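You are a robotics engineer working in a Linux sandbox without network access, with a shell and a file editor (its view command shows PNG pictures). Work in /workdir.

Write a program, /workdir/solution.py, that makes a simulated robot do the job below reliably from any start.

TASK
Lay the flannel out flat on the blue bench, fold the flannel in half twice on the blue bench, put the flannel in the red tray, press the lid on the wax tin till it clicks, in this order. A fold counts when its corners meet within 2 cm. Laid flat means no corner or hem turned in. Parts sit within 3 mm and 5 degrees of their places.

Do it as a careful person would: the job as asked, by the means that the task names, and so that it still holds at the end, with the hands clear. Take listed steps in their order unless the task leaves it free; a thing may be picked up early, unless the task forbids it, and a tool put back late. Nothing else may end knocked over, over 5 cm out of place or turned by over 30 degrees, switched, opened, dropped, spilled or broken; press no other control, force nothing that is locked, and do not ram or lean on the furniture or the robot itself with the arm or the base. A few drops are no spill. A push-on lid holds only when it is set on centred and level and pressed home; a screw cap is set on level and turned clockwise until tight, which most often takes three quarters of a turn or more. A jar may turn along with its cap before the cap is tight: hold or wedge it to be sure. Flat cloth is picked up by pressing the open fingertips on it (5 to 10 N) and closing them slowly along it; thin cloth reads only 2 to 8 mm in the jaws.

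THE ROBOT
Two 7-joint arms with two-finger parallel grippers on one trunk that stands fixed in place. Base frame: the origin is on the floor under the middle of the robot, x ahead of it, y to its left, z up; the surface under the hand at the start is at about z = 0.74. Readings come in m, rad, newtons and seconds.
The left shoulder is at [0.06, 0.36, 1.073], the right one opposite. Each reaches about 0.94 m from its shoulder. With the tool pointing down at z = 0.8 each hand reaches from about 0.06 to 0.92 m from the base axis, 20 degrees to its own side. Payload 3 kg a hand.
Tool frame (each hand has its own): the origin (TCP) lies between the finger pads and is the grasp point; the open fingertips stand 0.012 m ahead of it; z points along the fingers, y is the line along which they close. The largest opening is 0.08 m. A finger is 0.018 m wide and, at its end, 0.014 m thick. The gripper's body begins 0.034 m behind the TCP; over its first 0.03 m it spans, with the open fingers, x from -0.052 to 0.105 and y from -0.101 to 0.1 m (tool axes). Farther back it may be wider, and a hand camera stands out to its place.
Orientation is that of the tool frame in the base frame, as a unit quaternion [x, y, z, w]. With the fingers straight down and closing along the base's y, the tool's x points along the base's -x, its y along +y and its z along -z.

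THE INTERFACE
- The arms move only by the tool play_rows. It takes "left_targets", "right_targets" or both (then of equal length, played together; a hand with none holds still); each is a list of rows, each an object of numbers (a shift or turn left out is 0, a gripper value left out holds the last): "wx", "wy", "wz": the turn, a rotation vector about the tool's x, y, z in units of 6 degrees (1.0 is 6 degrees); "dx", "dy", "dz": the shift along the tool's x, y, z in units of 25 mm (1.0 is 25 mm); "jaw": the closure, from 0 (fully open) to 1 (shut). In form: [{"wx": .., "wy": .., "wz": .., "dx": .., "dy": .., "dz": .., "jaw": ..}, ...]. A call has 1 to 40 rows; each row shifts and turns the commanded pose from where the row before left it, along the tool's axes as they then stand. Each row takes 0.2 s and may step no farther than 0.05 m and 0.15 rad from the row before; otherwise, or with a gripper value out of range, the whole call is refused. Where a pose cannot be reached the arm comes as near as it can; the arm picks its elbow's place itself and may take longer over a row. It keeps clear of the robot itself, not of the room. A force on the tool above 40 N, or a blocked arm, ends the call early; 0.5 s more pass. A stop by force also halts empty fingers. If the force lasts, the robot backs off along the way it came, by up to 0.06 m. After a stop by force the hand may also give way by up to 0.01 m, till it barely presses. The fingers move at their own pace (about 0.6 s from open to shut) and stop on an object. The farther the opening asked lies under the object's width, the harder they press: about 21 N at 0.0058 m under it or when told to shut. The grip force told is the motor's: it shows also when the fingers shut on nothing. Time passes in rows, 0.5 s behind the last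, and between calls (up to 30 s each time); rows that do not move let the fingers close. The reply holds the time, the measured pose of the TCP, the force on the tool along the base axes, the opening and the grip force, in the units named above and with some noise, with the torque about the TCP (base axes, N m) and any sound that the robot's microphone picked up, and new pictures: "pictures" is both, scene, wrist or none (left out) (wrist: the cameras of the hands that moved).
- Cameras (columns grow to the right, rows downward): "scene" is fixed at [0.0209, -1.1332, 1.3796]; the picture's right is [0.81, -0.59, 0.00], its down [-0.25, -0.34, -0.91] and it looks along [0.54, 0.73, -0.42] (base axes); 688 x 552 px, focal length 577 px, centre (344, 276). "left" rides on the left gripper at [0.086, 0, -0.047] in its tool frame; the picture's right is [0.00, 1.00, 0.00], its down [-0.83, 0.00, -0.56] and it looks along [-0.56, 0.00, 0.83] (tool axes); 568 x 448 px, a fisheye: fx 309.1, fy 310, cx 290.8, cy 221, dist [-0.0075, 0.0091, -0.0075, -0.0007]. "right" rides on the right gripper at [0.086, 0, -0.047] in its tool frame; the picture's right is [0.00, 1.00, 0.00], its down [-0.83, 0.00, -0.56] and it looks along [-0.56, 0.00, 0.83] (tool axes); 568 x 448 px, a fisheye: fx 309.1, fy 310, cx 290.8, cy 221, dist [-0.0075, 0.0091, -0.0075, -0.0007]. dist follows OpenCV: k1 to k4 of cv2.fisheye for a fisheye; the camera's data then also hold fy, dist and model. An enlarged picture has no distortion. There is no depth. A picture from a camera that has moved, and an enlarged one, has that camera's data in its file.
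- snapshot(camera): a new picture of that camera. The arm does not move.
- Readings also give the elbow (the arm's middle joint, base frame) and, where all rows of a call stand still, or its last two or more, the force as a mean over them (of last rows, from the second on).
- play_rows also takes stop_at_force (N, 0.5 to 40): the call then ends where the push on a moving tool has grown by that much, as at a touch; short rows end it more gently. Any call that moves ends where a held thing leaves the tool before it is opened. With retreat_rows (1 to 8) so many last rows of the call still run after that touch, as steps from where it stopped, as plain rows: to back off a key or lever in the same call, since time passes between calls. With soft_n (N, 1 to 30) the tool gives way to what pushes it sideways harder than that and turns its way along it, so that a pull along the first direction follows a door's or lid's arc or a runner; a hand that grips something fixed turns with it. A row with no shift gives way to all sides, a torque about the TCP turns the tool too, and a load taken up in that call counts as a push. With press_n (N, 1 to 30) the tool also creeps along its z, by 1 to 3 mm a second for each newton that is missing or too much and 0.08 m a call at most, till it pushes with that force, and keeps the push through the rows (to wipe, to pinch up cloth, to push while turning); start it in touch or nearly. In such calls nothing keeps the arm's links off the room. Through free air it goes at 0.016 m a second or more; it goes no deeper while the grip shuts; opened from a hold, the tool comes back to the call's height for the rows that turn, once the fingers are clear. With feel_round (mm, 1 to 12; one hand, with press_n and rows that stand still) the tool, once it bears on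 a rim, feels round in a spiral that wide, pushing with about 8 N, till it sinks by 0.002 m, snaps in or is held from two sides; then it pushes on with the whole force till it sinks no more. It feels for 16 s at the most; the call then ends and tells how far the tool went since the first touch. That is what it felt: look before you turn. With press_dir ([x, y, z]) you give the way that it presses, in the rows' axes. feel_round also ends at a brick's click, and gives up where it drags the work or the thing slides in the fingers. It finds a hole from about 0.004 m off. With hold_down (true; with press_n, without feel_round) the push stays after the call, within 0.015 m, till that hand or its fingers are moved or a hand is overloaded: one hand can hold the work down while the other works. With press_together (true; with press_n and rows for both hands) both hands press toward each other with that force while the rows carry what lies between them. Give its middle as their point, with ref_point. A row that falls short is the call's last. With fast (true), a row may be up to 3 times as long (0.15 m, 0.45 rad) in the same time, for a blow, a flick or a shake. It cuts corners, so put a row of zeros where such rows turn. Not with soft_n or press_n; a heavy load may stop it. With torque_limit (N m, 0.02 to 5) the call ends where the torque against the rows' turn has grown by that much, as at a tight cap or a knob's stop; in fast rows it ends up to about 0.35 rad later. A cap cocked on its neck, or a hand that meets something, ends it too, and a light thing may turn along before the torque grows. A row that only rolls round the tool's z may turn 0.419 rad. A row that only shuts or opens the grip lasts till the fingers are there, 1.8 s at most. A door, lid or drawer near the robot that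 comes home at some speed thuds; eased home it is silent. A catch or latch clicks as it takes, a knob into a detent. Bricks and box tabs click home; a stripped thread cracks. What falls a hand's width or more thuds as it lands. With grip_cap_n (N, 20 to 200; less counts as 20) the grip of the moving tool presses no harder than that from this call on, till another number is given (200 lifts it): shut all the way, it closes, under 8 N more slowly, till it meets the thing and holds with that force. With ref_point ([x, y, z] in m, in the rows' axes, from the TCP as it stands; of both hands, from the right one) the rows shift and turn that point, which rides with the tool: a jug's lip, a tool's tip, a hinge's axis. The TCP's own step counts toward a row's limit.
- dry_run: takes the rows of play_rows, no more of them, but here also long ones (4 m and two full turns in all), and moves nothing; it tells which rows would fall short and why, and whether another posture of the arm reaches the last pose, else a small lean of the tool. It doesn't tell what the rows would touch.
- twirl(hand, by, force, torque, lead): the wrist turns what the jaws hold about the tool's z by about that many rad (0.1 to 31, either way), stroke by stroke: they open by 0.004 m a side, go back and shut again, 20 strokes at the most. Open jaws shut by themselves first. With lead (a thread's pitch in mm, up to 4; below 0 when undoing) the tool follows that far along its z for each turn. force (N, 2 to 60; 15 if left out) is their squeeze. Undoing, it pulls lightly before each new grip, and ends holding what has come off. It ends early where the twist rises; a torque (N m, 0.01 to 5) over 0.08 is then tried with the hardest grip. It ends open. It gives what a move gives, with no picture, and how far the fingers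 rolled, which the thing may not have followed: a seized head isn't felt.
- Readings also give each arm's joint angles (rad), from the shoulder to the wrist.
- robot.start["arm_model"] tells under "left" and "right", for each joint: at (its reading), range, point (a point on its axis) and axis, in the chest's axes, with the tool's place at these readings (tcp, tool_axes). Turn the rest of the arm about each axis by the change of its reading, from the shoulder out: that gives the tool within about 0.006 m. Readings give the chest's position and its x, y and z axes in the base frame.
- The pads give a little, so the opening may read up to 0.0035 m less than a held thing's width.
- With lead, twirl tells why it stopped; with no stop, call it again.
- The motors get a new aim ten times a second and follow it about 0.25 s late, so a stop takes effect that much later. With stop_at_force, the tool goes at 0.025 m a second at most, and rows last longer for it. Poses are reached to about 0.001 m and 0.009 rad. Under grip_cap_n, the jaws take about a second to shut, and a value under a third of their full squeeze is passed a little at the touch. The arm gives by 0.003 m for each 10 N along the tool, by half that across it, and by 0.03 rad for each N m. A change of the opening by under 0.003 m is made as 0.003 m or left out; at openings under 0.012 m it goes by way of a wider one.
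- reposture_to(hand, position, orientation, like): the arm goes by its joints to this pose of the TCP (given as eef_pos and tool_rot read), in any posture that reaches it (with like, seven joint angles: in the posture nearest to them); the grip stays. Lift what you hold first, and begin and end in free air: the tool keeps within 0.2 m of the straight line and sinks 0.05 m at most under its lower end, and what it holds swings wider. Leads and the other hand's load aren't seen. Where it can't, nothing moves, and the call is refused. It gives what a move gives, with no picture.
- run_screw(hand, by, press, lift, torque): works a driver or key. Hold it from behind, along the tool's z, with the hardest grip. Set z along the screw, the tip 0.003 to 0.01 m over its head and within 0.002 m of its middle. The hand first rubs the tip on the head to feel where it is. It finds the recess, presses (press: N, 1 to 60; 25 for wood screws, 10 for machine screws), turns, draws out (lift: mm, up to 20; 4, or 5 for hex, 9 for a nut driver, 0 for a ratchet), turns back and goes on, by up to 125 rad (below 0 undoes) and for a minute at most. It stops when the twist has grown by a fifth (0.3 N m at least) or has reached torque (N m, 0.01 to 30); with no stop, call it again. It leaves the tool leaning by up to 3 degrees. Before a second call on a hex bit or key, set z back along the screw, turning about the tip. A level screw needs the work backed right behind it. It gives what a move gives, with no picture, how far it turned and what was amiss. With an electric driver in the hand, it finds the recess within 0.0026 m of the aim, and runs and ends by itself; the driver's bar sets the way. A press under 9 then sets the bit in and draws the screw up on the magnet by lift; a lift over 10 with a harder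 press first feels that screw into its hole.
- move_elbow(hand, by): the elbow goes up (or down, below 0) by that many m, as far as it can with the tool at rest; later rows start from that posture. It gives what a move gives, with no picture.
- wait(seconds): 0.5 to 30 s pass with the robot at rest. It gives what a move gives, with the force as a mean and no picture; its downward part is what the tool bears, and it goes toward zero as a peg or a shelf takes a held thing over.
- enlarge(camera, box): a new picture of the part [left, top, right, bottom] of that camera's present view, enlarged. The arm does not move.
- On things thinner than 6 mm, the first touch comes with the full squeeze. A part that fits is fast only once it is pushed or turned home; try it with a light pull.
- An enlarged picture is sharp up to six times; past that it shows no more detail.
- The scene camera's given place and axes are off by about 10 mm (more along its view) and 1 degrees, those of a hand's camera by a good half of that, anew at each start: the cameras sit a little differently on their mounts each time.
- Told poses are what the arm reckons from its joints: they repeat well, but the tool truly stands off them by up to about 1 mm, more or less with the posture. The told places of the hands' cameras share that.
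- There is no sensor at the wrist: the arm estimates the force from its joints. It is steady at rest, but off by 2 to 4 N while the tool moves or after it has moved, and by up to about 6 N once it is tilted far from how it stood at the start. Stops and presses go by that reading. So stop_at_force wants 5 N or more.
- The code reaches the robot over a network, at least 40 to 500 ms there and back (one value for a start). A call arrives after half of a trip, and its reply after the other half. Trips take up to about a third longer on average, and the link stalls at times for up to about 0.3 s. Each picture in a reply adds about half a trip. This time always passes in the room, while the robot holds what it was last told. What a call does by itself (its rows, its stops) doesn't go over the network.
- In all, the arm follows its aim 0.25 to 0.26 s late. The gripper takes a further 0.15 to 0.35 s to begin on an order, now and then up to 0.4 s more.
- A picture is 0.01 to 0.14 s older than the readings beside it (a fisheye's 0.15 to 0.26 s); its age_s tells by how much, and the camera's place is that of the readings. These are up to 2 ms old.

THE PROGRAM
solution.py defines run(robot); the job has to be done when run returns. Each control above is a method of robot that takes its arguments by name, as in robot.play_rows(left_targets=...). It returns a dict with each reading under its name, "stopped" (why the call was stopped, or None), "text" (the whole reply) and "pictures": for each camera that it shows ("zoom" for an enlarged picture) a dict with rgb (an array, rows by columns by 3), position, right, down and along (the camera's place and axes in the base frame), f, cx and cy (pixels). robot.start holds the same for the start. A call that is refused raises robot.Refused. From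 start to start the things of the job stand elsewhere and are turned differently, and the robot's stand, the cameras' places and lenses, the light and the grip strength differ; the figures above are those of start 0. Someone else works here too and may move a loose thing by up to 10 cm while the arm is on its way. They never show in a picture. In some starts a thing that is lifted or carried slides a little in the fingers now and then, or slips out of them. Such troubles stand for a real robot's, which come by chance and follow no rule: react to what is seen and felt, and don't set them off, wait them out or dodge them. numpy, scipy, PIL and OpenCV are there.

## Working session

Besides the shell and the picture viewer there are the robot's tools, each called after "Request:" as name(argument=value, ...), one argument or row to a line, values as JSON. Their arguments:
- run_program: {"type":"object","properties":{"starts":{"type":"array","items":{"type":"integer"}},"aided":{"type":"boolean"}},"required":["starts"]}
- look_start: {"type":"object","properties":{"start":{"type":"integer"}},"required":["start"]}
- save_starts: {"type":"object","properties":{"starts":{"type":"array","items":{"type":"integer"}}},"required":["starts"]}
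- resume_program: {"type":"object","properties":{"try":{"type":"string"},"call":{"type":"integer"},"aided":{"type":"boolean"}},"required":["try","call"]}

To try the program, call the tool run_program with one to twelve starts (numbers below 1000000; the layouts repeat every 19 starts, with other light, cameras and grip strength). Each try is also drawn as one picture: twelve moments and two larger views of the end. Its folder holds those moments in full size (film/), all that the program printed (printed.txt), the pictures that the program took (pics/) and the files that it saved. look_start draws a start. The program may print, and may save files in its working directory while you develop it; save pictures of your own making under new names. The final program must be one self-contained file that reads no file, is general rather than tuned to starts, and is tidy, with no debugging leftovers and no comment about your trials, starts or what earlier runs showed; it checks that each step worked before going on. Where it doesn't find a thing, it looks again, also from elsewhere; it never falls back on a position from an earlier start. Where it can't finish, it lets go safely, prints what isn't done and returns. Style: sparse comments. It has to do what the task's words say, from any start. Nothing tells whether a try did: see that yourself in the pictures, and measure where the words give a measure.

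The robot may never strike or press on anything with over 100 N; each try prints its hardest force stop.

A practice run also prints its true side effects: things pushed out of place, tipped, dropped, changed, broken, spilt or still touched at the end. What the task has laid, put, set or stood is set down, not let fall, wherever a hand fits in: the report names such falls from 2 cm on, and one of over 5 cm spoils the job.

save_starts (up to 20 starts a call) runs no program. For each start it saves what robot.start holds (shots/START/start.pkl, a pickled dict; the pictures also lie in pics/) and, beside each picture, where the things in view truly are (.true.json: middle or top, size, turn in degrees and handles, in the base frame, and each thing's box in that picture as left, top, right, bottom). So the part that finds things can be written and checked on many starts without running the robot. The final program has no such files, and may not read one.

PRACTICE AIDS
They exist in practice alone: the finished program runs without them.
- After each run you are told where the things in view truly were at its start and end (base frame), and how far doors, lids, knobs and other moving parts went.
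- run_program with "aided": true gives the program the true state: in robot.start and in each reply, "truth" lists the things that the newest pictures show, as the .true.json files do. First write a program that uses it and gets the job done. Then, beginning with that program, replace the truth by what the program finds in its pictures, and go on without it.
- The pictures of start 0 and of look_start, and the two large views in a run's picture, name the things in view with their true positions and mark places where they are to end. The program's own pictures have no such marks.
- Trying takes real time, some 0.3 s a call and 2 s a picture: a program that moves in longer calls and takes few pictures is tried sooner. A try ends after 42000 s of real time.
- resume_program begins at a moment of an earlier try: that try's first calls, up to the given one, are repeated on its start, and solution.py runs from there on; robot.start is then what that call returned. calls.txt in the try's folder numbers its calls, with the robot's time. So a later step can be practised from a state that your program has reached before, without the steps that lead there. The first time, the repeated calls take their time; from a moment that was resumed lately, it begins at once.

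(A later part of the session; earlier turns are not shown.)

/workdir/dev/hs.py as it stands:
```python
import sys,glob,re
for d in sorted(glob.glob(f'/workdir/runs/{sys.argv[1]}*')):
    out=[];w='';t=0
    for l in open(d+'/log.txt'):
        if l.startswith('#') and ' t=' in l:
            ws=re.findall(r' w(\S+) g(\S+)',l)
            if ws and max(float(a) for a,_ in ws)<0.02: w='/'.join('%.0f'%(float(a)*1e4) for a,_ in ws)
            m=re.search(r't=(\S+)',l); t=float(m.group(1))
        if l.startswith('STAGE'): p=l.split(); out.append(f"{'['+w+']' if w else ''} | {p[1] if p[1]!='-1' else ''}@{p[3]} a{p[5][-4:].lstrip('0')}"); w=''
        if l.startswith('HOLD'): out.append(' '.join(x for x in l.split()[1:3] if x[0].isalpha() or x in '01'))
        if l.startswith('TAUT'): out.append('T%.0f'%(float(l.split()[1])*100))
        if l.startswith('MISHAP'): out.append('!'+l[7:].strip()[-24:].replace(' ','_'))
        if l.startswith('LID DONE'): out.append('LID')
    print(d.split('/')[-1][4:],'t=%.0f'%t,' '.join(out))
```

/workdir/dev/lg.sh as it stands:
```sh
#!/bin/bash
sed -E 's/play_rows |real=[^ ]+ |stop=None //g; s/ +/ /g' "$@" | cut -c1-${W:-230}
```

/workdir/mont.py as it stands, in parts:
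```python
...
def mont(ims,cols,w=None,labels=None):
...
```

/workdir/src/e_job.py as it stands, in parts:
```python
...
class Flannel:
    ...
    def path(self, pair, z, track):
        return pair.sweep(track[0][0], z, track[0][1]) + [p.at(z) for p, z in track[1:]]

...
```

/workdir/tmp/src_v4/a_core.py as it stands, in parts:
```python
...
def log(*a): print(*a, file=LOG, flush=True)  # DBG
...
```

Request:
run_program(
  starts=[38,39,40,41,42,43,44,45,47,52,55,56],
  aided=true,
)

```text
start 38: the program ran to its end; ended at 578 s after 268 calls; force stops 0; side effects: none; picture: runs/035_start38/film.png
truly, at the start (base frame, m): flannel middle [0.463, -0.04, 0.761], its own corners [[0.476, -0.032, 0.741], [0.558, -0.106, 0.741], [0.484, -0.158, 0.741], [0.381, 0.052, 0.742]], 31% lying open; blue bench top [0.598, -0.15, 0.74], turned -90.0 degrees; red tray top [0.45, 0.28, 0.744], turned -90.0 degrees; wax tin middle [0.358, -0.33, 0.753], turned -133.0 degrees; wax tin lid middle [0.617, -0.331, 0.746], turned -179.0 degrees; red tray middle [0.45, 0.28, 0.755], turned -90.0 degrees
truly, at the end (base frame, m): flannel middle [0.493, -0.022, 0.747], its own corners [[0.336, -0.039, 0.742], [0.341, -0.047, 0.742], [0.59, -0.139, 0.753], [0.584, -0.121, 0.749]], 41% lying open; blue bench top [0.598, -0.15, 0.74], turned -90.0 degrees; red tray top [0.45, 0.28, 0.744], turned -90.0 degrees; wax tin middle [0.358, -0.33, 0.753], turned -133.0 degrees; wax tin lid middle [0.617, -0.331, 0.746], turned -179.0 degrees; red tray middle [0.45, 0.28, 0.755], turned -90.0 degrees
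Stopped: the flannel would not come right. Not done: laying the flannel flat, the first fold, the second fold, putting it in the tray, pressing the lid on.

start 39: the program ran to its end; ended at 187 s after 67 calls; force stops 0; side effects: none; picture: runs/035_start39/film.png
truly, at the start (base frame, m): flannel middle [0.579, -0.124, 0.76], its own corners [[0.592, -0.132, 0.741], [0.626, -0.227, 0.741], [0.56, -0.239, 0.741], [0.504, 0.028, 0.741]], 33% lying open; blue bench top [0.698, -0.2, 0.74], turned -90.0 degrees; red tray top [0.55, 0.23, 0.744], turned -90.0 degrees; wax tin middle [0.432, -0.412, 0.753], turned 103.0 degrees; wax tin lid middle [0.542, -0.353, 0.746], turned -97.0 degrees; red tray middle [0.55, 0.23, 0.755], turned -90.0 degrees
truly, at the end (base frame, m): flannel middle [0.593, -0.145, 0.748], its own corners [[0.464, -0.194, 0.741], [0.546, -0.249, 0.75], [0.582, -0.076, 0.741], [0.623, 0.009, 0.771]], 41% lying open; blue bench top [0.698, -0.2, 0.74], turned -90.0 degrees; red tray top [0.55, 0.23, 0.744], turned -90.0 degrees; wax tin middle [0.432, -0.412, 0.753], turned 103.0 degrees; wax tin lid middle [0.542, -0.353, 0.746], turned -97.0 degrees; red tray middle [0.55, 0.23, 0.755], turned -90.0 degrees
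Stopped: the flannel would not come right. Not done: laying the flannel flat, the first fold, the second fold, putting it in the tray, pressing the lid on.

start 40: the program ran to its end; ended at 503 s after 244 calls; force stops 0; side effects: none; picture: runs/035_start40/film.png
truly, at the start (base frame, m): flannel middle [0.48, -0.119, 0.761], its own corners [[0.504, -0.107, 0.741], [0.604, -0.145, 0.741], [0.503, -0.225, 0.741], [0.366, -0.09, 0.741]], 30% lying open; blue bench top [0.648, -0.2, 0.74], turned -90.0 degrees; red tray top [0.5, 0.23, 0.744], turned -90.0 degrees; wax tin middle [0.388, -0.311, 0.753], turned 172.0 degrees; wax tin lid middle [0.512, -0.31, 0.746], turned -14.0 degrees; red tray middle [0.5, 0.23, 0.755], turned -90.0 degrees
truly, at the end (base frame, m): flannel middle [0.608, -0.087, 0.75], its own corners [[0.546, -0.003, 0.747], [0.479, -0.193, 0.741], [0.589, -0.252, 0.741], [0.561, -0.007, 0.741]], 35% lying open; blue bench top [0.648, -0.2, 0.74], turned -90.0 degrees; red tray top [0.5, 0.233, 0.744], turned -89.0 degrees; wax tin middle [0.388, -0.311, 0.753], turned 172.0 degrees; wax tin lid middle [0.512, -0.31, 0.746], turned -14.0 degrees; red tray middle [0.5, 0.233, 0.755], turned -89.0 degrees
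Stopped: the flannel would not come right. Not done: laying the flannel flat, the first fold, the second fold, putting it in the tray, pressing the lid on.

start 41: the program ran to its end; ended at 454 s after 182 calls; force stops 0; side effects: none; picture: runs/035_start41/film.png
truly, at the start (base frame, m): flannel middle [0.6, -0.114, 0.759], its own corners [[0.605, -0.126, 0.743], [0.656, -0.209, 0.741], [0.565, -0.215, 0.741], [0.559, -0.031, 0.741]], 27% lying open; blue bench top [0.748, -0.25, 0.74], turned -90.0 degrees; red tray top [0.6, 0.18, 0.744], turned -90.0 degrees; wax tin middle [0.599, -0.466, 0.753], turned -139.0 degrees; wax tin lid middle [0.77, -0.459, 0.746], turned 63.0 degrees; red tray middle [0.6, 0.18, 0.755], turned -90.0 degrees
truly, at the end (base frame, m): flannel middle [0.638, -0.13, 0.752], its own corners [[0.519, -0.13, 0.741], [0.537, -0.147, 0.761], [0.684, -0.029, 0.741], [0.641, -0.046, 0.755]], 25% lying open; blue bench top [0.748, -0.25, 0.74], turned -90.0 degrees; red tray top [0.6, 0.18, 0.744], turned -90.0 degrees; wax tin middle [0.599, -0.466, 0.753], turned -139.0 degrees; wax tin lid middle [0.77, -0.459, 0.746], turned 63.0 degrees; red tray middle [0.6, 0.18, 0.755], turned -90.0 degrees
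Stopped: the flannel would not come right. Not done: laying the flannel flat, the first fold, the second fold, putting it in the tray, pressing the lid on.

start 42: the program ran to its end; ended at 495 s after 234 calls; force stops 6, the hardest at 40 N; side effects: none; picture: runs/035_start42/film.png
truly, at the start (base frame, m): flannel middle [0.476, -0.074, 0.761], its own corners [[0.494, -0.081, 0.741], [0.528, -0.175, 0.741], [0.436, -0.155, 0.741], [0.43, 0.077, 0.741]], 29% lying open; blue bench top [0.597, -0.2, 0.74], turned -90.0 degrees; red tray top [0.45, 0.23, 0.744], turned -90.0 degrees; wax tin middle [0.423, -0.297, 0.753], turned 60.0 degrees; wax tin lid middle [0.408, -0.439, 0.746], turned 87.0 degrees; red tray middle [0.45, 0.23, 0.755], turned -90.0 degrees
truly, at the end (base frame, m): flannel middle [0.465, -0.073, 0.743], its own corners [[0.332, 0.099, 0.751], [0.31, -0.212, 0.741], [0.623, -0.228, 0.748], [0.615, 0.064, 0.741]], 89% lying open; blue bench top [0.597, -0.2, 0.74], turned -90.0 degrees; red tray top [0.45, 0.23, 0.744], turned -90.0 degrees; wax tin middle [0.423, -0.297, 0.753], turned 60.0 degrees; wax tin lid middle [0.408, -0.439, 0.746], turned 87.0 degrees; red tray middle [0.45, 0.23, 0.755], turned -90.0 degrees
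Stopped: the flannel would not come right. Not done: laying the flannel flat, the first fold, the second fold, putting it in the tray, pressing the lid on.

start 43: the program ran to its end; ended at 546 s after 215 calls; force stops 0; side effects: none; picture: runs/035_start43/film.png
truly, at the start (base frame, m): flannel middle [0.495, -0.135, 0.761], its own corners [[0.512, -0.131, 0.741], [0.562, -0.225, 0.741], [0.474, -0.222, 0.741], [0.453, -0.002, 0.741]], 30% lying open; blue bench top [0.648, -0.2, 0.74], turned -90.0 degrees; red tray top [0.5, 0.23, 0.744], turned -90.0 degrees; wax tin middle [0.737, -0.397, 0.753], turned -123.0 degrees; wax tin lid middle [0.394, -0.346, 0.746], turned -158.0 degrees; red tray middle [0.5, 0.23, 0.755], turned -90.0 degrees
truly, at the end (base frame, m): flannel middle [0.514, -0.091, 0.742], its own corners [[0.682, -0.255, 0.744], [0.355, -0.258, 0.742], [0.349, 0.065, 0.741], [0.677, 0.069, 0.742]], 94% lying open; blue bench top [0.648, -0.2, 0.74], turned -90.0 degrees; red tray top [0.5, 0.23, 0.744], turned -90.0 degrees; wax tin middle [0.737, -0.397, 0.753], turned -123.0 degrees; wax tin lid middle [0.394, -0.346, 0.746], turned -158.0 degrees; red tray middle [0.5, 0.23, 0.755], turned -90.0 degrees
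Stopped: the flannel would not come right. Not done: laying the flannel flat, the first fold, the second fold, putting it in the tray, pressing the lid on.

start 44: the program ran to its end; ended at 573 s after 242 calls; force stops 0; side effects: none; picture: runs/035_start44/film.png
truly, at the start (base frame, m): flannel middle [0.628, -0.106, 0.76], its own corners [[0.645, -0.104, 0.741], [0.734, -0.163, 0.741], [0.63, -0.21, 0.741], [0.507, -0.005, 0.741]], 31% lying open; blue bench top [0.698, -0.2, 0.74], turned -90.0 degrees; red tray top [0.55, 0.23, 0.744], turned -90.0 degrees; wax tin middle [0.466, -0.47, 0.753], turned -142.0 degrees; wax tin lid middle [0.48, -0.277, 0.746], turned -146.0 degrees; red tray middle [0.55, 0.23, 0.755], turned -90.0 degrees
truly, at the end (base frame, m): flannel middle [0.586, -0.081, 0.743], its own corners [[0.72, -0.209, 0.743], [0.414, -0.085, 0.755], [0.408, -0.097, 0.747], [0.716, -0.215, 0.743]], 51% lying open; blue bench top [0.698, -0.2, 0.74], turned -90.0 degrees; red tray top [0.55, 0.23, 0.744], turned -90.0 degrees; wax tin middle [0.466, -0.47, 0.753], turned -142.0 degrees; wax tin lid middle [0.48, -0.277, 0.746], turned -146.0 degrees; red tray middle [0.55, 0.23, 0.755], turned -90.0 degrees
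Stopped: the flannel would not come right. Not done: the first fold, the second fold, putting it in the tray, pressing the lid on.

start 45: the program ran to its end; ended at 465 s after 223 calls; force stops 0; side effects: bf flannel on the floor; picture: runs/035_start45/film.png
truly, at the start (base frame, m): flannel middle [0.502, -0.189, 0.758], its own corners [[0.524, -0.193, 0.741], [0.604, -0.251, 0.743], [0.512, -0.291, 0.741], [0.416, -0.132, 0.741]], 27% lying open; blue bench top [0.648, -0.2, 0.74], turned -90.0 degrees; red tray top [0.5, 0.23, 0.744], turned -90.0 degrees; wax tin middle [0.474, -0.463, 0.753], turned -138.0 degrees; wax tin lid middle [0.661, -0.418, 0.746], turned -74.0 degrees; red tray middle [0.5, 0.23, 0.755], turned -90.0 degrees
truly, at the end (base frame, m): flannel middle [0.286, -0.085, 0.012], its own corners [[0.192, -0.178, 0.009], [0.308, -0.178, 0.01], [0.353, -0.19, 0.005], [0.368, -0.183, 0.001]], 29% lying open; blue bench top [0.648, -0.2, 0.74], turned -90.0 degrees; red tray top [0.5, 0.23, 0.744], turned -90.0 degrees; wax tin middle [0.474, -0.463, 0.753], turned -138.0 degrees; wax tin lid middle [0.661, -0.418, 0.746], turned -74.0 degrees; red tray middle [0.5, 0.23, 0.755], turned -90.0 degrees
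Stopped: the flannel is not to be seen whole. Not done: laying the flannel flat, the first fold, the second fold, putting it in the tray, pressing the lid on.

start 47: the program ran to its end; ended at 525 s after 257 calls; force stops 0; side effects: none; picture: runs/035_start47/film.png
truly, at the start (base frame, m): flannel middle [0.549, -0.141, 0.76], its own corners [[0.562, -0.15, 0.741], [0.617, -0.228, 0.741], [0.508, -0.247, 0.741], [0.524, -0.048, 0.741]], 26% lying open; blue bench top [0.698, -0.2, 0.74], turned -90.0 degrees; red tray top [0.55, 0.23, 0.744], turned -90.0 degrees; wax tin middle [0.66, -0.537, 0.753], turned -9.0 degrees; wax tin lid middle [0.49, -0.338, 0.746], turned 177.0 degrees; red tray middle [0.55, 0.23, 0.755], turned -90.0 degrees
truly, at the end (base frame, m): flannel middle [0.504, -0.083, 0.749], its own corners [[0.629, -0.082, 0.741], [0.433, 0.066, 0.741], [0.405, 0.066, 0.741], [0.401, -0.267, 0.749]], 55% lying open; blue bench top [0.698, -0.2, 0.74], turned -90.0 degrees; red tray top [0.55, 0.23, 0.744], turned -90.0 degrees; wax tin middle [0.66, -0.537, 0.753], turned -9.0 degrees; wax tin lid middle [0.49, -0.338, 0.746], turned 177.0 degrees; red tray middle [0.55, 0.23, 0.755], turned -90.0 degrees
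Stopped: the flannel would not come right. Not done: laying the flannel flat, the first fold, the second fold, putting it in the tray, pressing the lid on.

start 52: the program ran to its end; ended at 481 s after 217 calls; force stops 0; side effects: none; picture: runs/035_start52/film.png
truly, at the start (base frame, m): flannel middle [0.582, -0.121, 0.758], its own corners [[0.61, -0.129, 0.741], [0.657, -0.208, 0.744], [0.556, -0.22, 0.741], [0.519, -0.07, 0.741]], 24% lying open; blue bench top [0.747, -0.25, 0.74], turned -90.0 degrees; red tray top [0.6, 0.18, 0.744], turned -90.0 degrees; wax tin middle [0.615, -0.327, 0.753], turned 139.0 degrees; wax tin lid middle [0.532, -0.468, 0.746], turned 126.0 degrees; red tray middle [0.6, 0.18, 0.755], turned -90.0 degrees
truly, at the end (base frame, m): flannel middle [0.668, -0.106, 0.753], its own corners [[0.676, -0.085, 0.767], [0.579, -0.075, 0.741], [0.694, -0.193, 0.753], [0.623, -0.179, 0.741]], 29% lying open; blue bench top [0.747, -0.25, 0.74], turned -90.0 degrees; red tray top [0.6, 0.18, 0.744], turned -90.0 degrees; wax tin middle [0.615, -0.327, 0.753], turned 139.0 degrees; wax tin lid middle [0.532, -0.468, 0.746], turned 126.0 degrees; red tray middle [0.6, 0.18, 0.755], turned -90.0 degrees
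Stopped: the flannel would not come right. Not done: laying the flannel flat, the first fold, the second fold, putting it in the tray, pressing the lid on.

start 55: the program ran to its end; ended at 367 s after 172 calls; force stops 0; side effects: bf flannel on the floor; picture: runs/035_start55/film.png
truly, at the start (base frame, m): flannel middle [0.447, -0.098, 0.76], its own corners [[0.473, -0.087, 0.741], [0.549, -0.155, 0.741], [0.458, -0.193, 0.741], [0.312, -0.019, 0.741]], 34% lying open; blue bench top [0.598, -0.15, 0.74], turned -90.0 degrees; red tray top [0.45, 0.28, 0.744], turned -90.0 degrees; wax tin middle [0.416, -0.295, 0.753], turned 72.0 degrees; wax tin lid middle [0.515, -0.375, 0.746], turned -102.0 degrees; red tray middle [0.45, 0.28, 0.755], turned -90.0 degrees
truly, at the end (base frame, m): blue bench top [0.598, -0.15, 0.74], turned -90.0 degrees; red tray top [0.45, 0.28, 0.744], turned -90.0 degrees; wax tin middle [0.416, -0.295, 0.753], turned 72.0 degrees; wax tin lid middle [0.515, -0.375, 0.746], turned -102.0 degrees; red tray middle [0.45, 0.28, 0.755], turned -90.0 degrees
Stopped: the flannel is not to be seen whole. Not done: laying the flannel flat, the first fold, the second fold, putting it in the tray, pressing the lid on.

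start 56: the program ran to its end; ended at 576 s after 281 calls; force stops 0; side effects: none; picture: runs/035_start56/film.png
truly, at the start (base frame, m): flannel middle [0.443, -0.053, 0.758], its own corners [[0.453, -0.06, 0.741], [0.526, -0.131, 0.741], [0.448, -0.165, 0.741], [0.34, 0.054, 0.741]], 33% lying open; blue bench top [0.598, -0.15, 0.74], turned -90.0 degrees; red tray top [0.45, 0.28, 0.744], turned -90.0 degrees; wax tin middle [0.374, -0.206, 0.753], turned 161.0 degrees; wax tin lid middle [0.389, -0.34, 0.746], turned 64.0 degrees; red tray middle [0.45, 0.28, 0.755], turned -90.0 degrees
truly, at the end (base frame, m): flannel middle [0.552, -0.058, 0.742], its own corners [[0.441, -0.238, 0.75], [0.725, -0.209, 0.741], [0.698, 0.12, 0.749], [0.377, 0.069, 0.746]], 88% lying open; blue bench top [0.598, -0.15, 0.74], turned -90.0 degrees; red tray top [0.45, 0.283, 0.744], turned -90.0 degrees; wax tin middle [0.374, -0.206, 0.753], turned 161.0 degrees; wax tin lid middle [0.389, -0.34, 0.746], turned 64.0 degrees; red tray middle [0.45, 0.283, 0.755], turned -90.0 degrees
Stopped: the flannel would not come right. Not done: laying the flannel flat, the first fold, the second fold, putting it in the tray, pressing the lid on.
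```

```bash
cd /workdir; python3 dev/hs.py 035 | cut -c1-700
```

```text
start38 t=578  | @5 a.29 rim T24 [24/24] | @20 a.66 whole T24 [125/128] | @45 a.94 whole again T24 [132/130] | 0@64 a1.01 fold 0 [26/26] | 1@81 a.50 fold 1 [44/48] | 2@107 a.26 stow  | @122 a.27 rim T18 [24/26] | @137 a.31 rim T39 [26/22] | @153 a.47 hem T19 [132/132] | @174 a.46 rim T38 [22/26] | @192 a.48 hem T23 [132/130] | @210 a.46 hem T23 [125/132] | 0@229 a.99 fold 0 [26/26] | 1@246 a.50 fold 1 !_layer_has_stayed_behind
start39 t=187  | @5 a.33 rim T27 [18/31] | @20 a.51 rim T35 [27/27] | @35 a.40 rim !the_flannel_has_moved  | @39 a.40 rim !the_flannel_has_moved  | @42 a.40 rim !the_flannel_has_moved  | @45 a.40 rim !the_flannel_has_moved  | @48 a.40 rim !the_flannel_has_moved  | @51 a.39 shake right !the_flannel_has_moved  | @53 a.39 shake right !the_flannel_has_moved  | @56 a.40 shake right !the_flannel_has_moved  | @58 a.39 shake right !the_flannel_has_moved  | @60 a.39 shake right !the_flannel_has_moved  | @62 a.39 shake right !the_flannel_has_moved  | @64 a.39 shake right !the_flannel_has_moved
start40 t=503  | @5 a.26 rim T31 [54/29] | @20 a.42 rim T40 [25/25] | @36 a.43 hem T17 [126/130] | @57 a.39 hem !a_pinch_has_missed [0/25] | @68 a.41 hem !a_pinch_has_missed [0/133] | @79 a.42 rim T25 [25/25] | @96 a.64 hem T14 [133/130] | @117 a.87 whole T25 [130/133] | 0@138 a1.02 fold 0 [25/25] | 1@154 a.50 hem T25 [122/126] | 0@176 a1.02 fold 0 [25/25] | 1@193 a.50 fold 1 !_layer_has_stayed_behind [32/22] | @213 a.43 rim T33 [25/40] | @228 a.33 rim T22
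start41 t=454  | @4 a.25 rim !and_has_lost_the_flannel [0/26] | @17 a.21 shake right  | @31 a.16 shake right  | @42 a.18 shake right  | @54 a.16 shake right  | @66 a.21 rim T27 [19/19] | @81 a.49 rim T26 [22/33] | @97 a.46 shake right  | @108 a.20 shake right  | @122 a.12 shake right  | @134 a.19 shake right  | @145 a.22 rim !a_pinch_has_missed [0/30] | @156 a.21 rim !a_pinch_has_missed [0/44] | @166 a.22 rim !_is_now_the_measured_one
start42 t=495  | @5 a.27 rim !a_pinch_has_missed [0/36] | @17 a.30 rim !an_arm_fell_short [26/42] | @32 a.26 rim T30 [36/44] | @48 a.35 rim T21 [26/40] | @66 a.59 rim T43 [25/26] | @83 a.50 hem T22 [130/127] | @101 a.99 hem !a_pinch_has_missed [23/0] | @112 a.96 wipe [0/0] | @126 a.88 hem T22 [133/123] | 0@148 a.99 fold 0 [29/27] | 1@165 a.50 fold 1 !and_has_lost_the_flannel [47/8] | @185 a.43 rim T33 [26/27] | @201 a.70 hem T20 [126/126] | @223 a.98 wipe
start43 t=545  | @5 a.28 rim !a_pinch_has_missed [27/0] | @16 a.30 rim T26 [27/27] | @31 a.65 hem T15 [140/125] | @52 a.88 hem T25 [132/133] | 0@71 a1.01 fold 0 [25/27] | 1@87 a.50 fold 1 [43/45] | 2@114 a.26 stow  | @129 a.26 rim !a_pinch_has_missed [0/25] | @141 a.24 rim !n_the_way_of_the_fingers  | @146 a.24 shake left  | @158 a.22 shake right  | @169 a.15 shake right  | @181 a.23 rim T28 [22/42] | @195 a.52 hem T24
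start44 t=573  | @5 a.29 rim T25 [18/32] | @19 a.59 rim !a_pinch_has_missed [29/0] | @31 a.55 rim T32 [43/23] | @47 a.42 rim T27 [23/22] | @62 a.76 hem T22 [124/124] | 0@81 a1.00 fold 0 [25/25] | 1@98 a.49 fold 1 [22/38] | @124 a.27 rim !a_pinch_has_missed [0/18] | @136 a.25 rim T16 [22/40] | @153 a.29 rim T34 [22/23] | @168 a.47 rim T20 [20/31] | @183 a.63 hem T19 [133/133] | @202 a.95 hem T22 [131/133] | 0@222 a1.02 fold 0
start45 t=465  | @5 a.25 rim T19 [52/24] | @21 a.29 rim !and_has_lost_the_flannel [32/0] | @37 a.22 rim T29 [36/32] | @52 a.32 rim !a_pinch_has_missed [0/80] | @64 a.32 rim T20 [64/28] | @79 a.44 rim T23 [24/28] | @95 a.60 rim T26 [44/28] | @112 a.65 hem T22 [128/128] | @133 a.94 hem T24 [124/124] | @153 a.96 whole T25 [128/128] | 0@174 a1.03 fold 0 [28/24] | 1@191 a.49 fold 1 !an_arm_fell_short
start47 t=525  | @5 a.25 rim T18 [29/25] | @22 a.51 hem T18 [126/130] | @41 a.83 hem T25 [133/133] | @61 a1.00 wipe [0/0] | @72 a.93 whole T26 [126/130] | 0@91 a.98 fold 0 [25/25] | 1@110 a.49 fold 1 [36/50] | 2@136 a.26 stow  | @151 a.21 shake left  | @164 a.22 rim T25 [22/29] | @179 a.44 hem T23 [122/119] | 0@200 a.99 fold 0 [25/25] | 1@218 a.51 fold 1 !and_has_lost_the_flannel [25/0] | @238 a.45 hem T24
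start52 t=481  | @5 a.22 rim T21 [19/25] | @21 a.44 rim T27 [25/22] | @36 a.72 hem T24 [129/130] | @58 a.97 wipe [0/0] | @69 a.90 whole T24 [133/133] | 0@90 a.98 fold 0 [24/25] | 1@106 a.50 fold 1 !_layer_has_stayed_behind [27/21] | @126 a.43 rim T32 !and_has_lost_the_flannel [0/25] | @143 a.23 shake right  | @157 a.18 shake right !a_pinch_has_missed  | @165 a.18 shake right  | @176 a.19 shake right  | @190 a.11 shake right  | @201 a.22 rim T21
start55 t=367  | @5 a.32 rim !a_pinch_has_missed [0/63] | @19 a.34 rim !a_pinch_has_missed [0/72] | @33 a.34 rim T21 [40/16] | @48 a.27 rim T23 [25/26] | @63 a.68 rim T26 [25/25] | @82 a.83 hem T26 [128/129] | @102 a.92 hem T24 [131/125] | 0@122 a1.02 fold 0 [26/26] | 1@139 a.50 fold 1 !an_arm_fell_short
start56 t=576  | @5 a.30 rim !an_arm_fell_short [23/25] | @21 a.32 rim T26 [25/39] | @37 a.50 hem T16 [133/129] | @58 a.80 whole T24 [133/126] | @76 a.90 whole T25 [133/131] | 0@96 a1.00 fold 0 [25/25] | 1@112 a.51 whole T26 [124/122] | @134 a.93 hem T25 [133/126] | 0@155 a1.02 fold 0 [25/25] | 1@173 a.50 whole T26 [124/131] | @195 a.90 whole T26 [133/133] | @216 a.97 whole T25 [131/131] | 0@237 a1.01 fold 0 [25/25] | 1@257 a.50 whole T26
```

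```bash
cd /workdir; cat dev/sh.py dev/ds.py dev/fp.py; for s in 38 43 47; do echo == $s; awk '/HOLD fold 1/{p=1} p{print} /STAGE -1/{if(p){exit}}' runs/035_start$s/log.txt | grep -v "^TRAY\|^STATE" | sed 's/real=[0-9.]* //; s/stop=None //' | cut -c1-260 | grep -A30 "LAYERS" | grep "TRUE\|SHAPE\|LAYERS\|HOLD\|MISHAP" ; done
```

```text
"""Short view of a log."""
import sys,re,glob
for d in sorted(glob.glob(f'/workdir/runs/{sys.argv[1]}*')):
    L=open(d+'/log.txt').read().splitlines()
    a,b=(int(x) for x in sys.argv[2:4]) if len(sys.argv)>3 else (0,1e9)
    n=0
    for l in L:
        m=re.match(r'#(\d+) (\S+) t=(\S+) real=(\S+) stop=(.*?) l:',l)
        if l.startswith('#'): n=int(l[1:].split()[0])
        if not a<=n<=b: continue
        if m:
            P=re.findall(r'([lr]):\[([^\]]*)\] F\[([^\]]*)\] w(\S+) g(\S+)',l)
            print('#%s t=%s'%(m[1],m[3]),*['%s %s Fz%s w%.1f g%.0f'%(h,' '.join('%.3f'%float(v) for v in p.split()[:3]),F.split(',')[2],float(w)*1e3,float(g)) for h,p,F,w,g in P],'' if m[5]=='None' else m[5][:95])
        elif not l.startswith(('TRAY','SITE')): print(l[:170])
import sys,glob,cv2
sys.path.insert(0,'/workdir'); from mont import mont
fs=sum((sorted(glob.glob(f'/workdir/runs/{r}/d[0-9]*.png')) for r in sys.argv[1:]),[])
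ims=[cv2.imread(f)[40:440,90:500] for f in fs]
cv2.imwrite('/workdir/tmp/m.png',mont(ims,6,325,[f.split('start')[1][:-4] for f in fs]))
"""Wrist pictures taken during the folds of a stage."""
import sys,glob,os,cv2
sys.path.insert(0,'/workdir'); from mont import mont
stage=sys.argv[1]; which=[int(x) for x in sys.argv[2].split(',')]; ims=[];lab=[]
for r in sys.argv[3:]:
  for d in sorted(glob.glob(f'/workdir/runs/{r}*')):
    nums=sorted({int(os.path.basename(f)[:3]) for f in glob.glob(d+'/pics/*t.json')})[1:]
    k=-1; n=None
    for l in open(d+'/log.txt'):
        if l.startswith('HOLD fold '+stage): n=0
        if l.startswith('STAGE'): n=None
        if l.startswith('#') and 'play_rows' in l and l.strip().endswith(']'):
            k+=1
            if n is not None:
                if n in which:
                    for h in ('left','right'):
                        f=f'{d}/pics/{nums[k]:03d}_{h}.png'
                        if os.path.exists(f): ims.append(cv2.imread(f)); lab.append(f"{d.split('start')[1]} {l.split()[0]} {h}")
                n+=1
cv2.imwrite('/workdir/tmp/m.png',mont(ims,4,480,lab))
== 38
LAYERS left 0.0044 0.0048 0.0026
    TRUE [[0.211, -0.127, 0.818], [0.222, -0.112, 0.818], [0.222, -0.127, 0.817], [0.214, -0.117, 0.818]] 0.08 0.983
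    TRUE [[0.347, -0.112, 0.749], [0.356, -0.103, 0.741], [0.352, -0.111, 0.742], [0.35, -0.106, 0.747]] 0.23 0.788
    TRUE [[0.356, -0.112, 0.75], [0.359, -0.105, 0.741], [0.354, -0.112, 0.742], [0.353, -0.107, 0.749]] 0.27 0.759
SHAPE 2 off [ 0.0038 -0.0007  0.0023  0.0055] stray 0.0060 blunt 0.0076 skew 0.0071 area 0.260 [[0.353, -0.111], [0.518, -0.077], [0.482, 0.083], [0.317, 0.056]]
    TRUE [[0.356, -0.112, 0.75], [0.359, -0.105, 0.741], [0.354, -0.112, 0.742], [0.353, -0.107, 0.749]] 0.27 0.759
HOLD stow [0.4934 0.0015] -167.41648015177805
    TRUE [[0.356, -0.112, 0.75], [0.359, -0.105, 0.741], [0.354, -0.112, 0.742], [0.353, -0.107, 0.749]] 0.27 0.759
    TRUE [[0.554, 0.03, 0.741], [0.519, 0.017, 0.743], [0.514, -0.011, 0.741], [0.517, -0.017, 0.747]] 0.23 0.815
== 43
LAYERS left 0.0043 0.0045 0.0027
    TRUE [[0.262, -0.19, 0.818], [0.292, -0.186, 0.827], [0.281, -0.181, 0.816], [0.267, -0.182, 0.816]] 0.07 0.983
    TRUE [[0.4, -0.18, 0.746], [0.412, -0.173, 0.741], [0.407, -0.178, 0.743], [0.403, -0.175, 0.744]] 0.22 0.788
    TRUE [[0.404, -0.177, 0.749], [0.412, -0.173, 0.742], [0.407, -0.177, 0.744], [0.403, -0.174, 0.746]] 0.26 0.755
SHAPE 2 off [ 0.0043 -0.0025  0.003   0.0011] stray 0.0027 blunt 0.0034 skew 0.0063 area 0.257 [[0.403, -0.176], [0.569, -0.142], [0.533, 0.017], [0.368, -0.013]]
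    TRUE [[0.404, -0.177, 0.749], [0.412, -0.173, 0.742], [0.407, -0.177, 0.744], [0.403, -0.174, 0.746]] 0.26 0.755
HOLD stow [ 0.5441 -0.0638] -167.2468478931639
    TRUE [[0.404, -0.177, 0.749], [0.412, -0.173, 0.742], [0.407, -0.177, 0.744], [0.403, -0.174, 0.746]] 0.26 0.755
    TRUE [[0.583, -0.071, 0.742], [0.572, -0.051, 0.741], [0.558, -0.058, 0.742], [0.577, -0.068, 0.741]] 0.23 0.811
== 47
LAYERS left 0.0032 0.005 0.0025
    TRUE [[0.287, -0.171, 0.8], [0.331, -0.175, 0.802], [0.328, -0.169, 0.796], [0.323, -0.154, 0.803]] 0.08 0.967
    TRUE [[0.411, -0.176, 0.75], [0.425, -0.18, 0.741], [0.417, -0.178, 0.741], [0.414, -0.171, 0.743]] 0.25 0.771
    TRUE [[0.422, -0.173, 0.751], [0.427, -0.18, 0.741], [0.419, -0.178, 0.742], [0.418, -0.17, 0.744]] 0.27 0.758
SHAPE 2 off [ 0.0085 -0.0029 -0.0009  0.0027] stray 0.0039 blunt 0.0050 skew 0.0056 area 0.257 [[0.417, -0.177], [0.59, -0.176], [0.583, -0.014], [0.419, -0.009]]
    TRUE [[0.422, -0.173, 0.751], [0.427, -0.18, 0.741], [0.419, -0.178, 0.742], [0.418, -0.17, 0.744]] 0.27 0.758
HOLD stow [ 0.58   -0.0953] -177.51262892662976
    TRUE [[0.422, -0.173, 0.751], [0.427, -0.18, 0.741], [0.419, -0.178, 0.742], [0.418, -0.17, 0.744]] 0.27 0.758
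    TRUE [[0.644, -0.036, 0.742], [0.593, -0.012, 0.746], [0.583, -0.034, 0.741], [0.608, -0.052, 0.741]] 0.2 0.817
```

```bash
cd /workdir; python3 dev/sh.py 035_start38 107 122 | cut -c1-200; python3 dev/sh.py 035_start43 114 129 | grep -v TRUE| cut -c1-200;  python3 dev/sh.py 035_start47 136 151 | grep -v TRUE| cut -c1-200
```

```text
#107 t=226.1 l 0.401 0.129 1.080 Fz -0.7 w45.1 g0 r 0.399 -0.170 1.080 Fz -1.5 w45.1 g0 
    TRUE [[0.356, -0.112, 0.75], [0.359, -0.105, 0.741], [0.354, -0.112, 0.742], [0.353, -0.107, 0.749]] 0.27 0.759
SHAPE 2 off [ 0.0038 -0.0007  0.0023  0.0055] stray 0.0060 blunt 0.0076 skew 0.0071 area 0.260 [[0.353, -0.111], [0.518, -0.077], [0.482, 0.083], [0.317, 0.056]]
STAGE 2 call 107 area 0.26
#108 t=229.9 l 0.401 0.200 1.141 Fz -0.4 w45.1 g0 r 0.399 -0.400 1.141 Fz -1.0 w45.1 g0 
    TRUE [[0.356, -0.112, 0.75], [0.359, -0.105, 0.741], [0.354, -0.112, 0.742], [0.353, -0.107, 0.749]] 0.27 0.759
STATE 6 call 108 area 0.26 [(92, 1.5, 0.15, (167, 165)), (92, 1.2, 0.13, (166, 157)), (102, 1.2, 0.13, (157, 161)), (121, 0.5, 0.6, False), (144, 0.0, 0.67, False)]
HOLD stow [0.4934 0.0015] -167.41648015177805
#109 t=233.7 l 0.493 0.003 0.838 Fz -0.6 w49.9 g0 r 0.493 -0.337 0.839 Fz 0.9 w50.2 g0 
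    TRUE [[0.356, -0.112, 0.75], [0.359, -0.105, 0.741], [0.354, -0.112, 0.742], [0.353, -0.107, 0.749]] 0.27 0.759
#110 t=235.0 l 0.494 0.002 0.767 Fz 0.2 w49.9 g0 r 0.493 -0.337 0.839 Fz 0.5 w50.2 g0 
#111 t=236.2 l 0.494 0.002 0.755 Fz 3.3 w49.9 g0 r 0.493 -0.336 0.839 Fz 0.5 w50.2 g0 
#112 t=237.4 l 0.494 0.001 0.755 Fz 4.1 w49.9 g0 r 0.493 -0.336 0.839 Fz 0.4 w50.2 g0 
#113 t=240.8 l 0.473 -0.005 0.757 Fz 10.9 w3.7 g44 r 0.493 -0.336 0.839 Fz 0.3 w50.2 g0 
#114 t=242.1 l 0.472 -0.005 0.757 Fz 11.2 w4.4 g22 r 0.493 -0.336 0.839 Fz 0.2 w50.2 g0 
#115 t=244.5 l 0.373 -0.026 0.940 Fz -1.7 w4.4 g22 r 0.493 -0.337 0.839 Fz 0.1 w50.2 g0 
#116 t=246.3 l 0.374 -0.026 0.940 Fz -1.5 w4.4 g22 r 0.450 -0.450 0.951 Fz -0.6 w50.2 g0 
#117 t=249.3 l 0.450 -0.053 0.943 Fz -1.0 w4.2 g22 r 0.450 -0.450 0.951 Fz 0.7 w50.2 g0 
#118 t=252.3 l 0.449 0.122 0.809 Fz -0.5 w4.2 g21 r 0.450 -0.450 0.951 Fz 0.6 w50.2 g0 
    TRUE [[0.554, 0.03, 0.741], [0.519, 0.017, 0.743], [0.514, -0.011, 0.741], [0.517, -0.017, 0.747]] 0.23 0.815
#119 t=255.9 l 0.450 0.342 0.769 Fz -1.0 w4.2 g22 r 0.450 -0.450 0.951 Fz 1.0 w50.2 g0 
#120 t=258.1 l 0.450 0.351 0.769 Fz -1.4 w24.4 g0 r 0.450 -0.450 0.951 Fz 0.5 w50.2 g0 
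#121 t=259.1 l 0.450 0.359 0.829 Fz -0.9 w24.4 g0 r 0.450 -0.450 0.951 Fz 0.1 w50.2 g0 
#122 t=263.2 l 0.449 0.400 1.080 Fz -1.4 w45.5 g0 r 0.451 0.100 1.080 Fz 0.2 w45.1 g0 
    TRUE [[0.566, 0.238, 0.751], [0.523, 0.214, 0.745], [0.524, 0.19, 0.745], [0.531, 0.194, 0.752]] 0.28 0.774
SHAPE 2 off [ 0.0395  0.0113 -0.0081 -0.0149] stray 0.0232 blunt 0.0310 skew 0.0003 area 0.266 [[0.358, 0.195], [0.562, 0.199], [0.524, 0.371], [0.369, 0.345]]
SHAPE 2 off [ 0.0395  0.0113 -0.0081 -0.0149] stray 0.0232 blunt 0.0310 skew 0.0003 area 0.266 [[0.358, 0.195], [0.562, 0.199], [0.524, 0.371], [0.369, 0.345]]
SHAPE 0 off [-0.1255 -0.1537 -0.1731 -0.1799] stray 0.0232 blunt 0.0310 skew 0.0003 area 0.266 [[0.358, 0.195], [0.562, 0.199], [0.524, 0.371], [0.369, 0.345]]
STAGE -1 call 122 area 0.27
#114 t=281.2 l 0.438 0.063 1.080 Fz -2.4 w44.8 g0 r 0.437 -0.236 1.079 Fz 1.7 w44.9 g0 
SHAPE 2 off [ 0.0043 -0.0025  0.003   0.0011] stray 0.0027 blunt 0.0034 skew 0.0063 area 0.257 [[0.403, -0.176], [0.569, -0.142], [0.533, 0.017], [0.368, -0.013]]
STAGE 2 call 114 area 0.26
#115 t=284.8 l 0.399 0.201 1.140 Fz -1.7 w44.8 g0 r 0.399 -0.400 1.140 Fz -0.1 w44.9 g0 
STATE 7 call 115 area 0.26 [(87, 2.3, 0.14, (164, 166)), (95, 1.0, 0.1, (168, 157)), (99, 1.8, 0.2, (157, 165)), (95, 1.7, 0.16, (165, 164))]
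HOLD stow [ 0.5441 -0.0638] -167.2468478931639
#116 t=289.4 l 0.544 -0.064 0.839 Fz -0.9 w49.8 g0 r 0.544 -0.406 0.840 Fz -0.2 w50.0 g0 
#117 t=291.4 l 0.545 -0.063 0.766 Fz -0.8 w49.8 g0 r 0.544 -0.406 0.840 Fz -0.3 w50.0 g0 
#118 t=293.1 l 0.544 -0.064 0.755 Fz 2.9 w49.8 g0 r 0.544 -0.406 0.840 Fz -0.2 w50.0 g0 
#119 t=294.7 l 0.544 -0.064 0.755 Fz 5.3 w50.0 g0 r 0.544 -0.406 0.840 Fz -0.3 w50.0 g0 
#120 t=298.5 l 0.523 -0.070 0.756 Fz 5.9 w4.5 g24 r 0.544 -0.406 0.840 Fz -0.2 w50.0 g0 
#121 t=299.8 l 0.523 -0.070 0.756 Fz 6.6 w4.5 g24 r 0.544 -0.406 0.840 Fz -0.2 w50.0 g0 
#122 t=302.6 l 0.424 -0.090 0.941 Fz -1.5 w4.3 g24 r 0.544 -0.406 0.840 Fz -0.2 w50.0 g0 
#123 t=304.8 l 0.424 -0.091 0.941 Fz -0.7 w4.3 g24 r 0.450 -0.450 0.950 Fz 0.7 w50.0 g0 
#124 t=308.2 l 0.501 -0.105 0.944 Fz -1.4 w4.1 g25 r 0.450 -0.450 0.950 Fz 0.6 w50.0 g0 
#125 t=311.6 l 0.501 0.070 0.809 Fz 0.2 w4.1 g24 r 0.450 -0.450 0.950 Fz 0.8 w50.0 g0 
#126 t=315.8 l 0.503 0.290 0.769 Fz 0.6 w4.2 g24 r 0.450 -0.450 0.950 Fz 0.8 w50.0 g0 
#127 t=317.9 l 0.503 0.300 0.769 Fz 1.7 w24.4 g0 r 0.450 -0.450 0.950 Fz 0.7 w50.0 g0 
#128 t=319.3 l 0.502 0.308 0.829 Fz -2.5 w24.4 g0 r 0.450 -0.450 0.950 Fz 0.5 w50.0 g0 
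#129 t=323.7 l 0.502 0.380 1.080 Fz -0.8 w45.4 g0 r 0.505 0.080 1.078 Fz 0.3 w44.9 g0 
SHAPE 2 off [ 0.0156 -0.002   0.0039 -0.0057] stray 0.0105 blunt 0.0126 skew 0.0091 area 0.261 [[0.407, 0.143], [0.588, 0.14], [0.588, 0.303], [0.419, 0.301]]
SHAPE 2 off [ 0.0156 -0.002   0.0039 -0.0057] stray 0.0105 blunt 0.0126 skew 0.0091 area 0.261 [[0.407, 0.143], [0.588, 0.14], [0.588, 0.303], [0.419, 0.301]]
SHAPE 0 off [-0.1494 -0.167  -0.1611 -0.1707] stray 0.0105 blunt 0.0126 skew 0.0091 area 0.261 [[0.407, 0.143], [0.588, 0.14], [0.588, 0.303], [0.419, 0.301]]
STAGE -1 call 129 area 0.26
#136 t=278.4 l 0.479 0.048 1.080 Fz 1.0 w44.6 g0 r 0.480 -0.252 1.080 Fz -1.2 w45.0 g0 
SHAPE 2 off [ 0.0085 -0.0029 -0.0009  0.0027] stray 0.0039 blunt 0.0050 skew 0.0056 area 0.257 [[0.417, -0.177], [0.59, -0.176], [0.583, -0.014], [0.419, -0.009]]
STAGE 2 call 136 area 0.26
#137 t=281.8 l 0.400 0.200 1.140 Fz 0.3 w44.6 g0 r 0.401 -0.400 1.140 Fz -1.3 w45.0 g0 
STATE 8 call 137 area 0.26 [(95, 0.7, 0.23, (166, 167)), (91, 1.6, 0.1, (168, 154)), (101, 1.5, 0.18, (152, 163)), (93, 1.3, 0.21, (160, 166))]
HOLD stow [ 0.58   -0.0953] -177.51262892662976
#138 t=286.2 l 0.580 -0.095 0.842 Fz -0.1 w49.7 g0 r 0.579 -0.436 0.840 Fz -1.7 w50.0 g0 
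#139 t=287.7 l 0.580 -0.096 0.765 Fz 0.6 w49.7 g0 r 0.579 -0.436 0.840 Fz -1.6 w50.0 g0 
#140 t=288.9 l 0.580 -0.095 0.756 Fz 4.6 w49.7 g0 r 0.579 -0.436 0.840 Fz -1.5 w50.0 g0 
#141 t=290.1 l 0.581 -0.095 0.755 Fz 6.0 w50.0 g0 r 0.579 -0.436 0.840 Fz -1.5 w50.0 g0 
#142 t=293.5 l 0.558 -0.096 0.755 Fz 5.8 w3.2 g32 r 0.579 -0.436 0.840 Fz -1.8 w50.0 g0 
#143 t=294.8 l 0.558 -0.096 0.755 Fz 5.6 w3.2 g20 r 0.579 -0.436 0.840 Fz -1.7 w50.0 g0 
#144 t=297.9 l 0.458 -0.102 0.941 Fz -0.9 w3.2 g20 r 0.579 -0.436 0.840 Fz -0.8 w50.0 g0 
#145 t=299.9 l 0.458 -0.102 0.941 Fz -0.9 w3.2 g20 r 0.450 -0.450 0.950 Fz -0.4 w50.0 g0 
#146 t=303.1 l 0.552 -0.105 0.945 Fz -1.0 w3.2 g19 r 0.450 -0.450 0.950 Fz 0.1 w50.0 g0 
#147 t=306.1 l 0.552 0.070 0.809 Fz -0.7 w3.2 g19 r 0.450 -0.450 0.950 Fz -0.3 w50.0 g0 
#148 t=309.7 l 0.552 0.290 0.768 Fz 2.6 w3.2 g20 r 0.450 -0.450 0.950 Fz 0.4 w50.0 g0 
#149 t=311.9 l 0.552 0.300 0.769 Fz 0.1 w23.8 g0 r 0.450 -0.450 0.950 Fz 0.3 w50.0 g0 
#150 t=312.9 l 0.552 0.308 0.828 Fz -0.9 w23.8 g0 r 0.450 -0.450 0.950 Fz -1.0 w50.0 g0 
#151 t=317.7 l 0.551 0.381 1.081 Fz -0.2 w44.6 g0 r 0.552 0.080 1.079 Fz -0.7 w45.0 g0 
SHAPE 2 off [ 0.0006 -0.0024 -0.0141 -0.0404] stray 0.0127 blunt 0.0160 skew 0.0154 area 0.207 [[0.474, 0.297], [0.49, 0.132], [0.649, 0.164], [0.599, 0.306]]
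SHAPE 2 off [ 0.0006 -0.0024 -0.0141 -0.0404] stray 0.0127 blunt 0.0160 skew 0.0154 area 0.207 [[0.474, 0.297], [0.49, 0.132], [0.649, 0.164], [0.599, 0.306]]
SHAPE 0 off [-0.1644 -0.1674 -0.1791 -0.2054] stray 0.0127 blunt 0.0160 skew 0.0154 area 0.207 [[0.474, 0.297], [0.49, 0.132], [0.649, 0.164], [0.599, 0.306]]
STAGE -1 call 151 area 0.21
STATE 9 call 151 area 0.21 [(98, 1.6, 0.13, (160, 142)), (134, 1.3, 1.35, False), (102, 0.5, 0.85, False), (144, 0.0, 0.97, False), (96, 2.5, 0.21, (118, 160))]
HOLD shake left
```

```bash
cd /workdir; cat > dev/sp.py <<'E'
"""dev/sp.py 'HOLD stow' 0,1,2 RUNS...: wrist pictures after a marker (index among picture-taking calls)."""
import sys,glob,os,cv2
sys.path.insert(0,'/workdir'); from mont import mont
mark=sys.argv[1]; which=[int(x) for x in sys.argv[2].split(',')]; hands=sys.argv[3].split(','); ims=[];lab=[]
for r in sys.argv[4:]:
  for d in sorted(glob.glob(f'/workdir/runs/{r}*')):
    nums=sorted({int(os.path.basename(f)[:3]) for f in glob.glob(d+'/pics/*t.json')})[1:]
    k=-1; n=None
    for l in open(d+'/log.txt'):
        if l.startswith(mark): n=0
        if l.startswith('STAGE'): n=None
        if l.startswith('#') and 'play_rows' in l and l.strip().endswith(']'):
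            k+=1
            if n is not None:
                if n in which:
                    for h in hands:
                        f=f'{d}/pics/{nums[k]:03d}_{h}.png'
                        if os.path.exists(f): ims.append(cv2.imread(f)); lab.append(f"{d.split('start')[1]} {l.split()[0]} {h}")
                n+=1
cv2.imwrite('/workdir/tmp/m.png',mont(ims,int(os.environ.get('C',4)),int(os.environ.get('W',420)),lab))
E
C=3 W=500 python3 dev/sp.py 'HOLD stow' 0,1,2 left 035_start38 035_start43 035_start47
```

```text
(no output)
```

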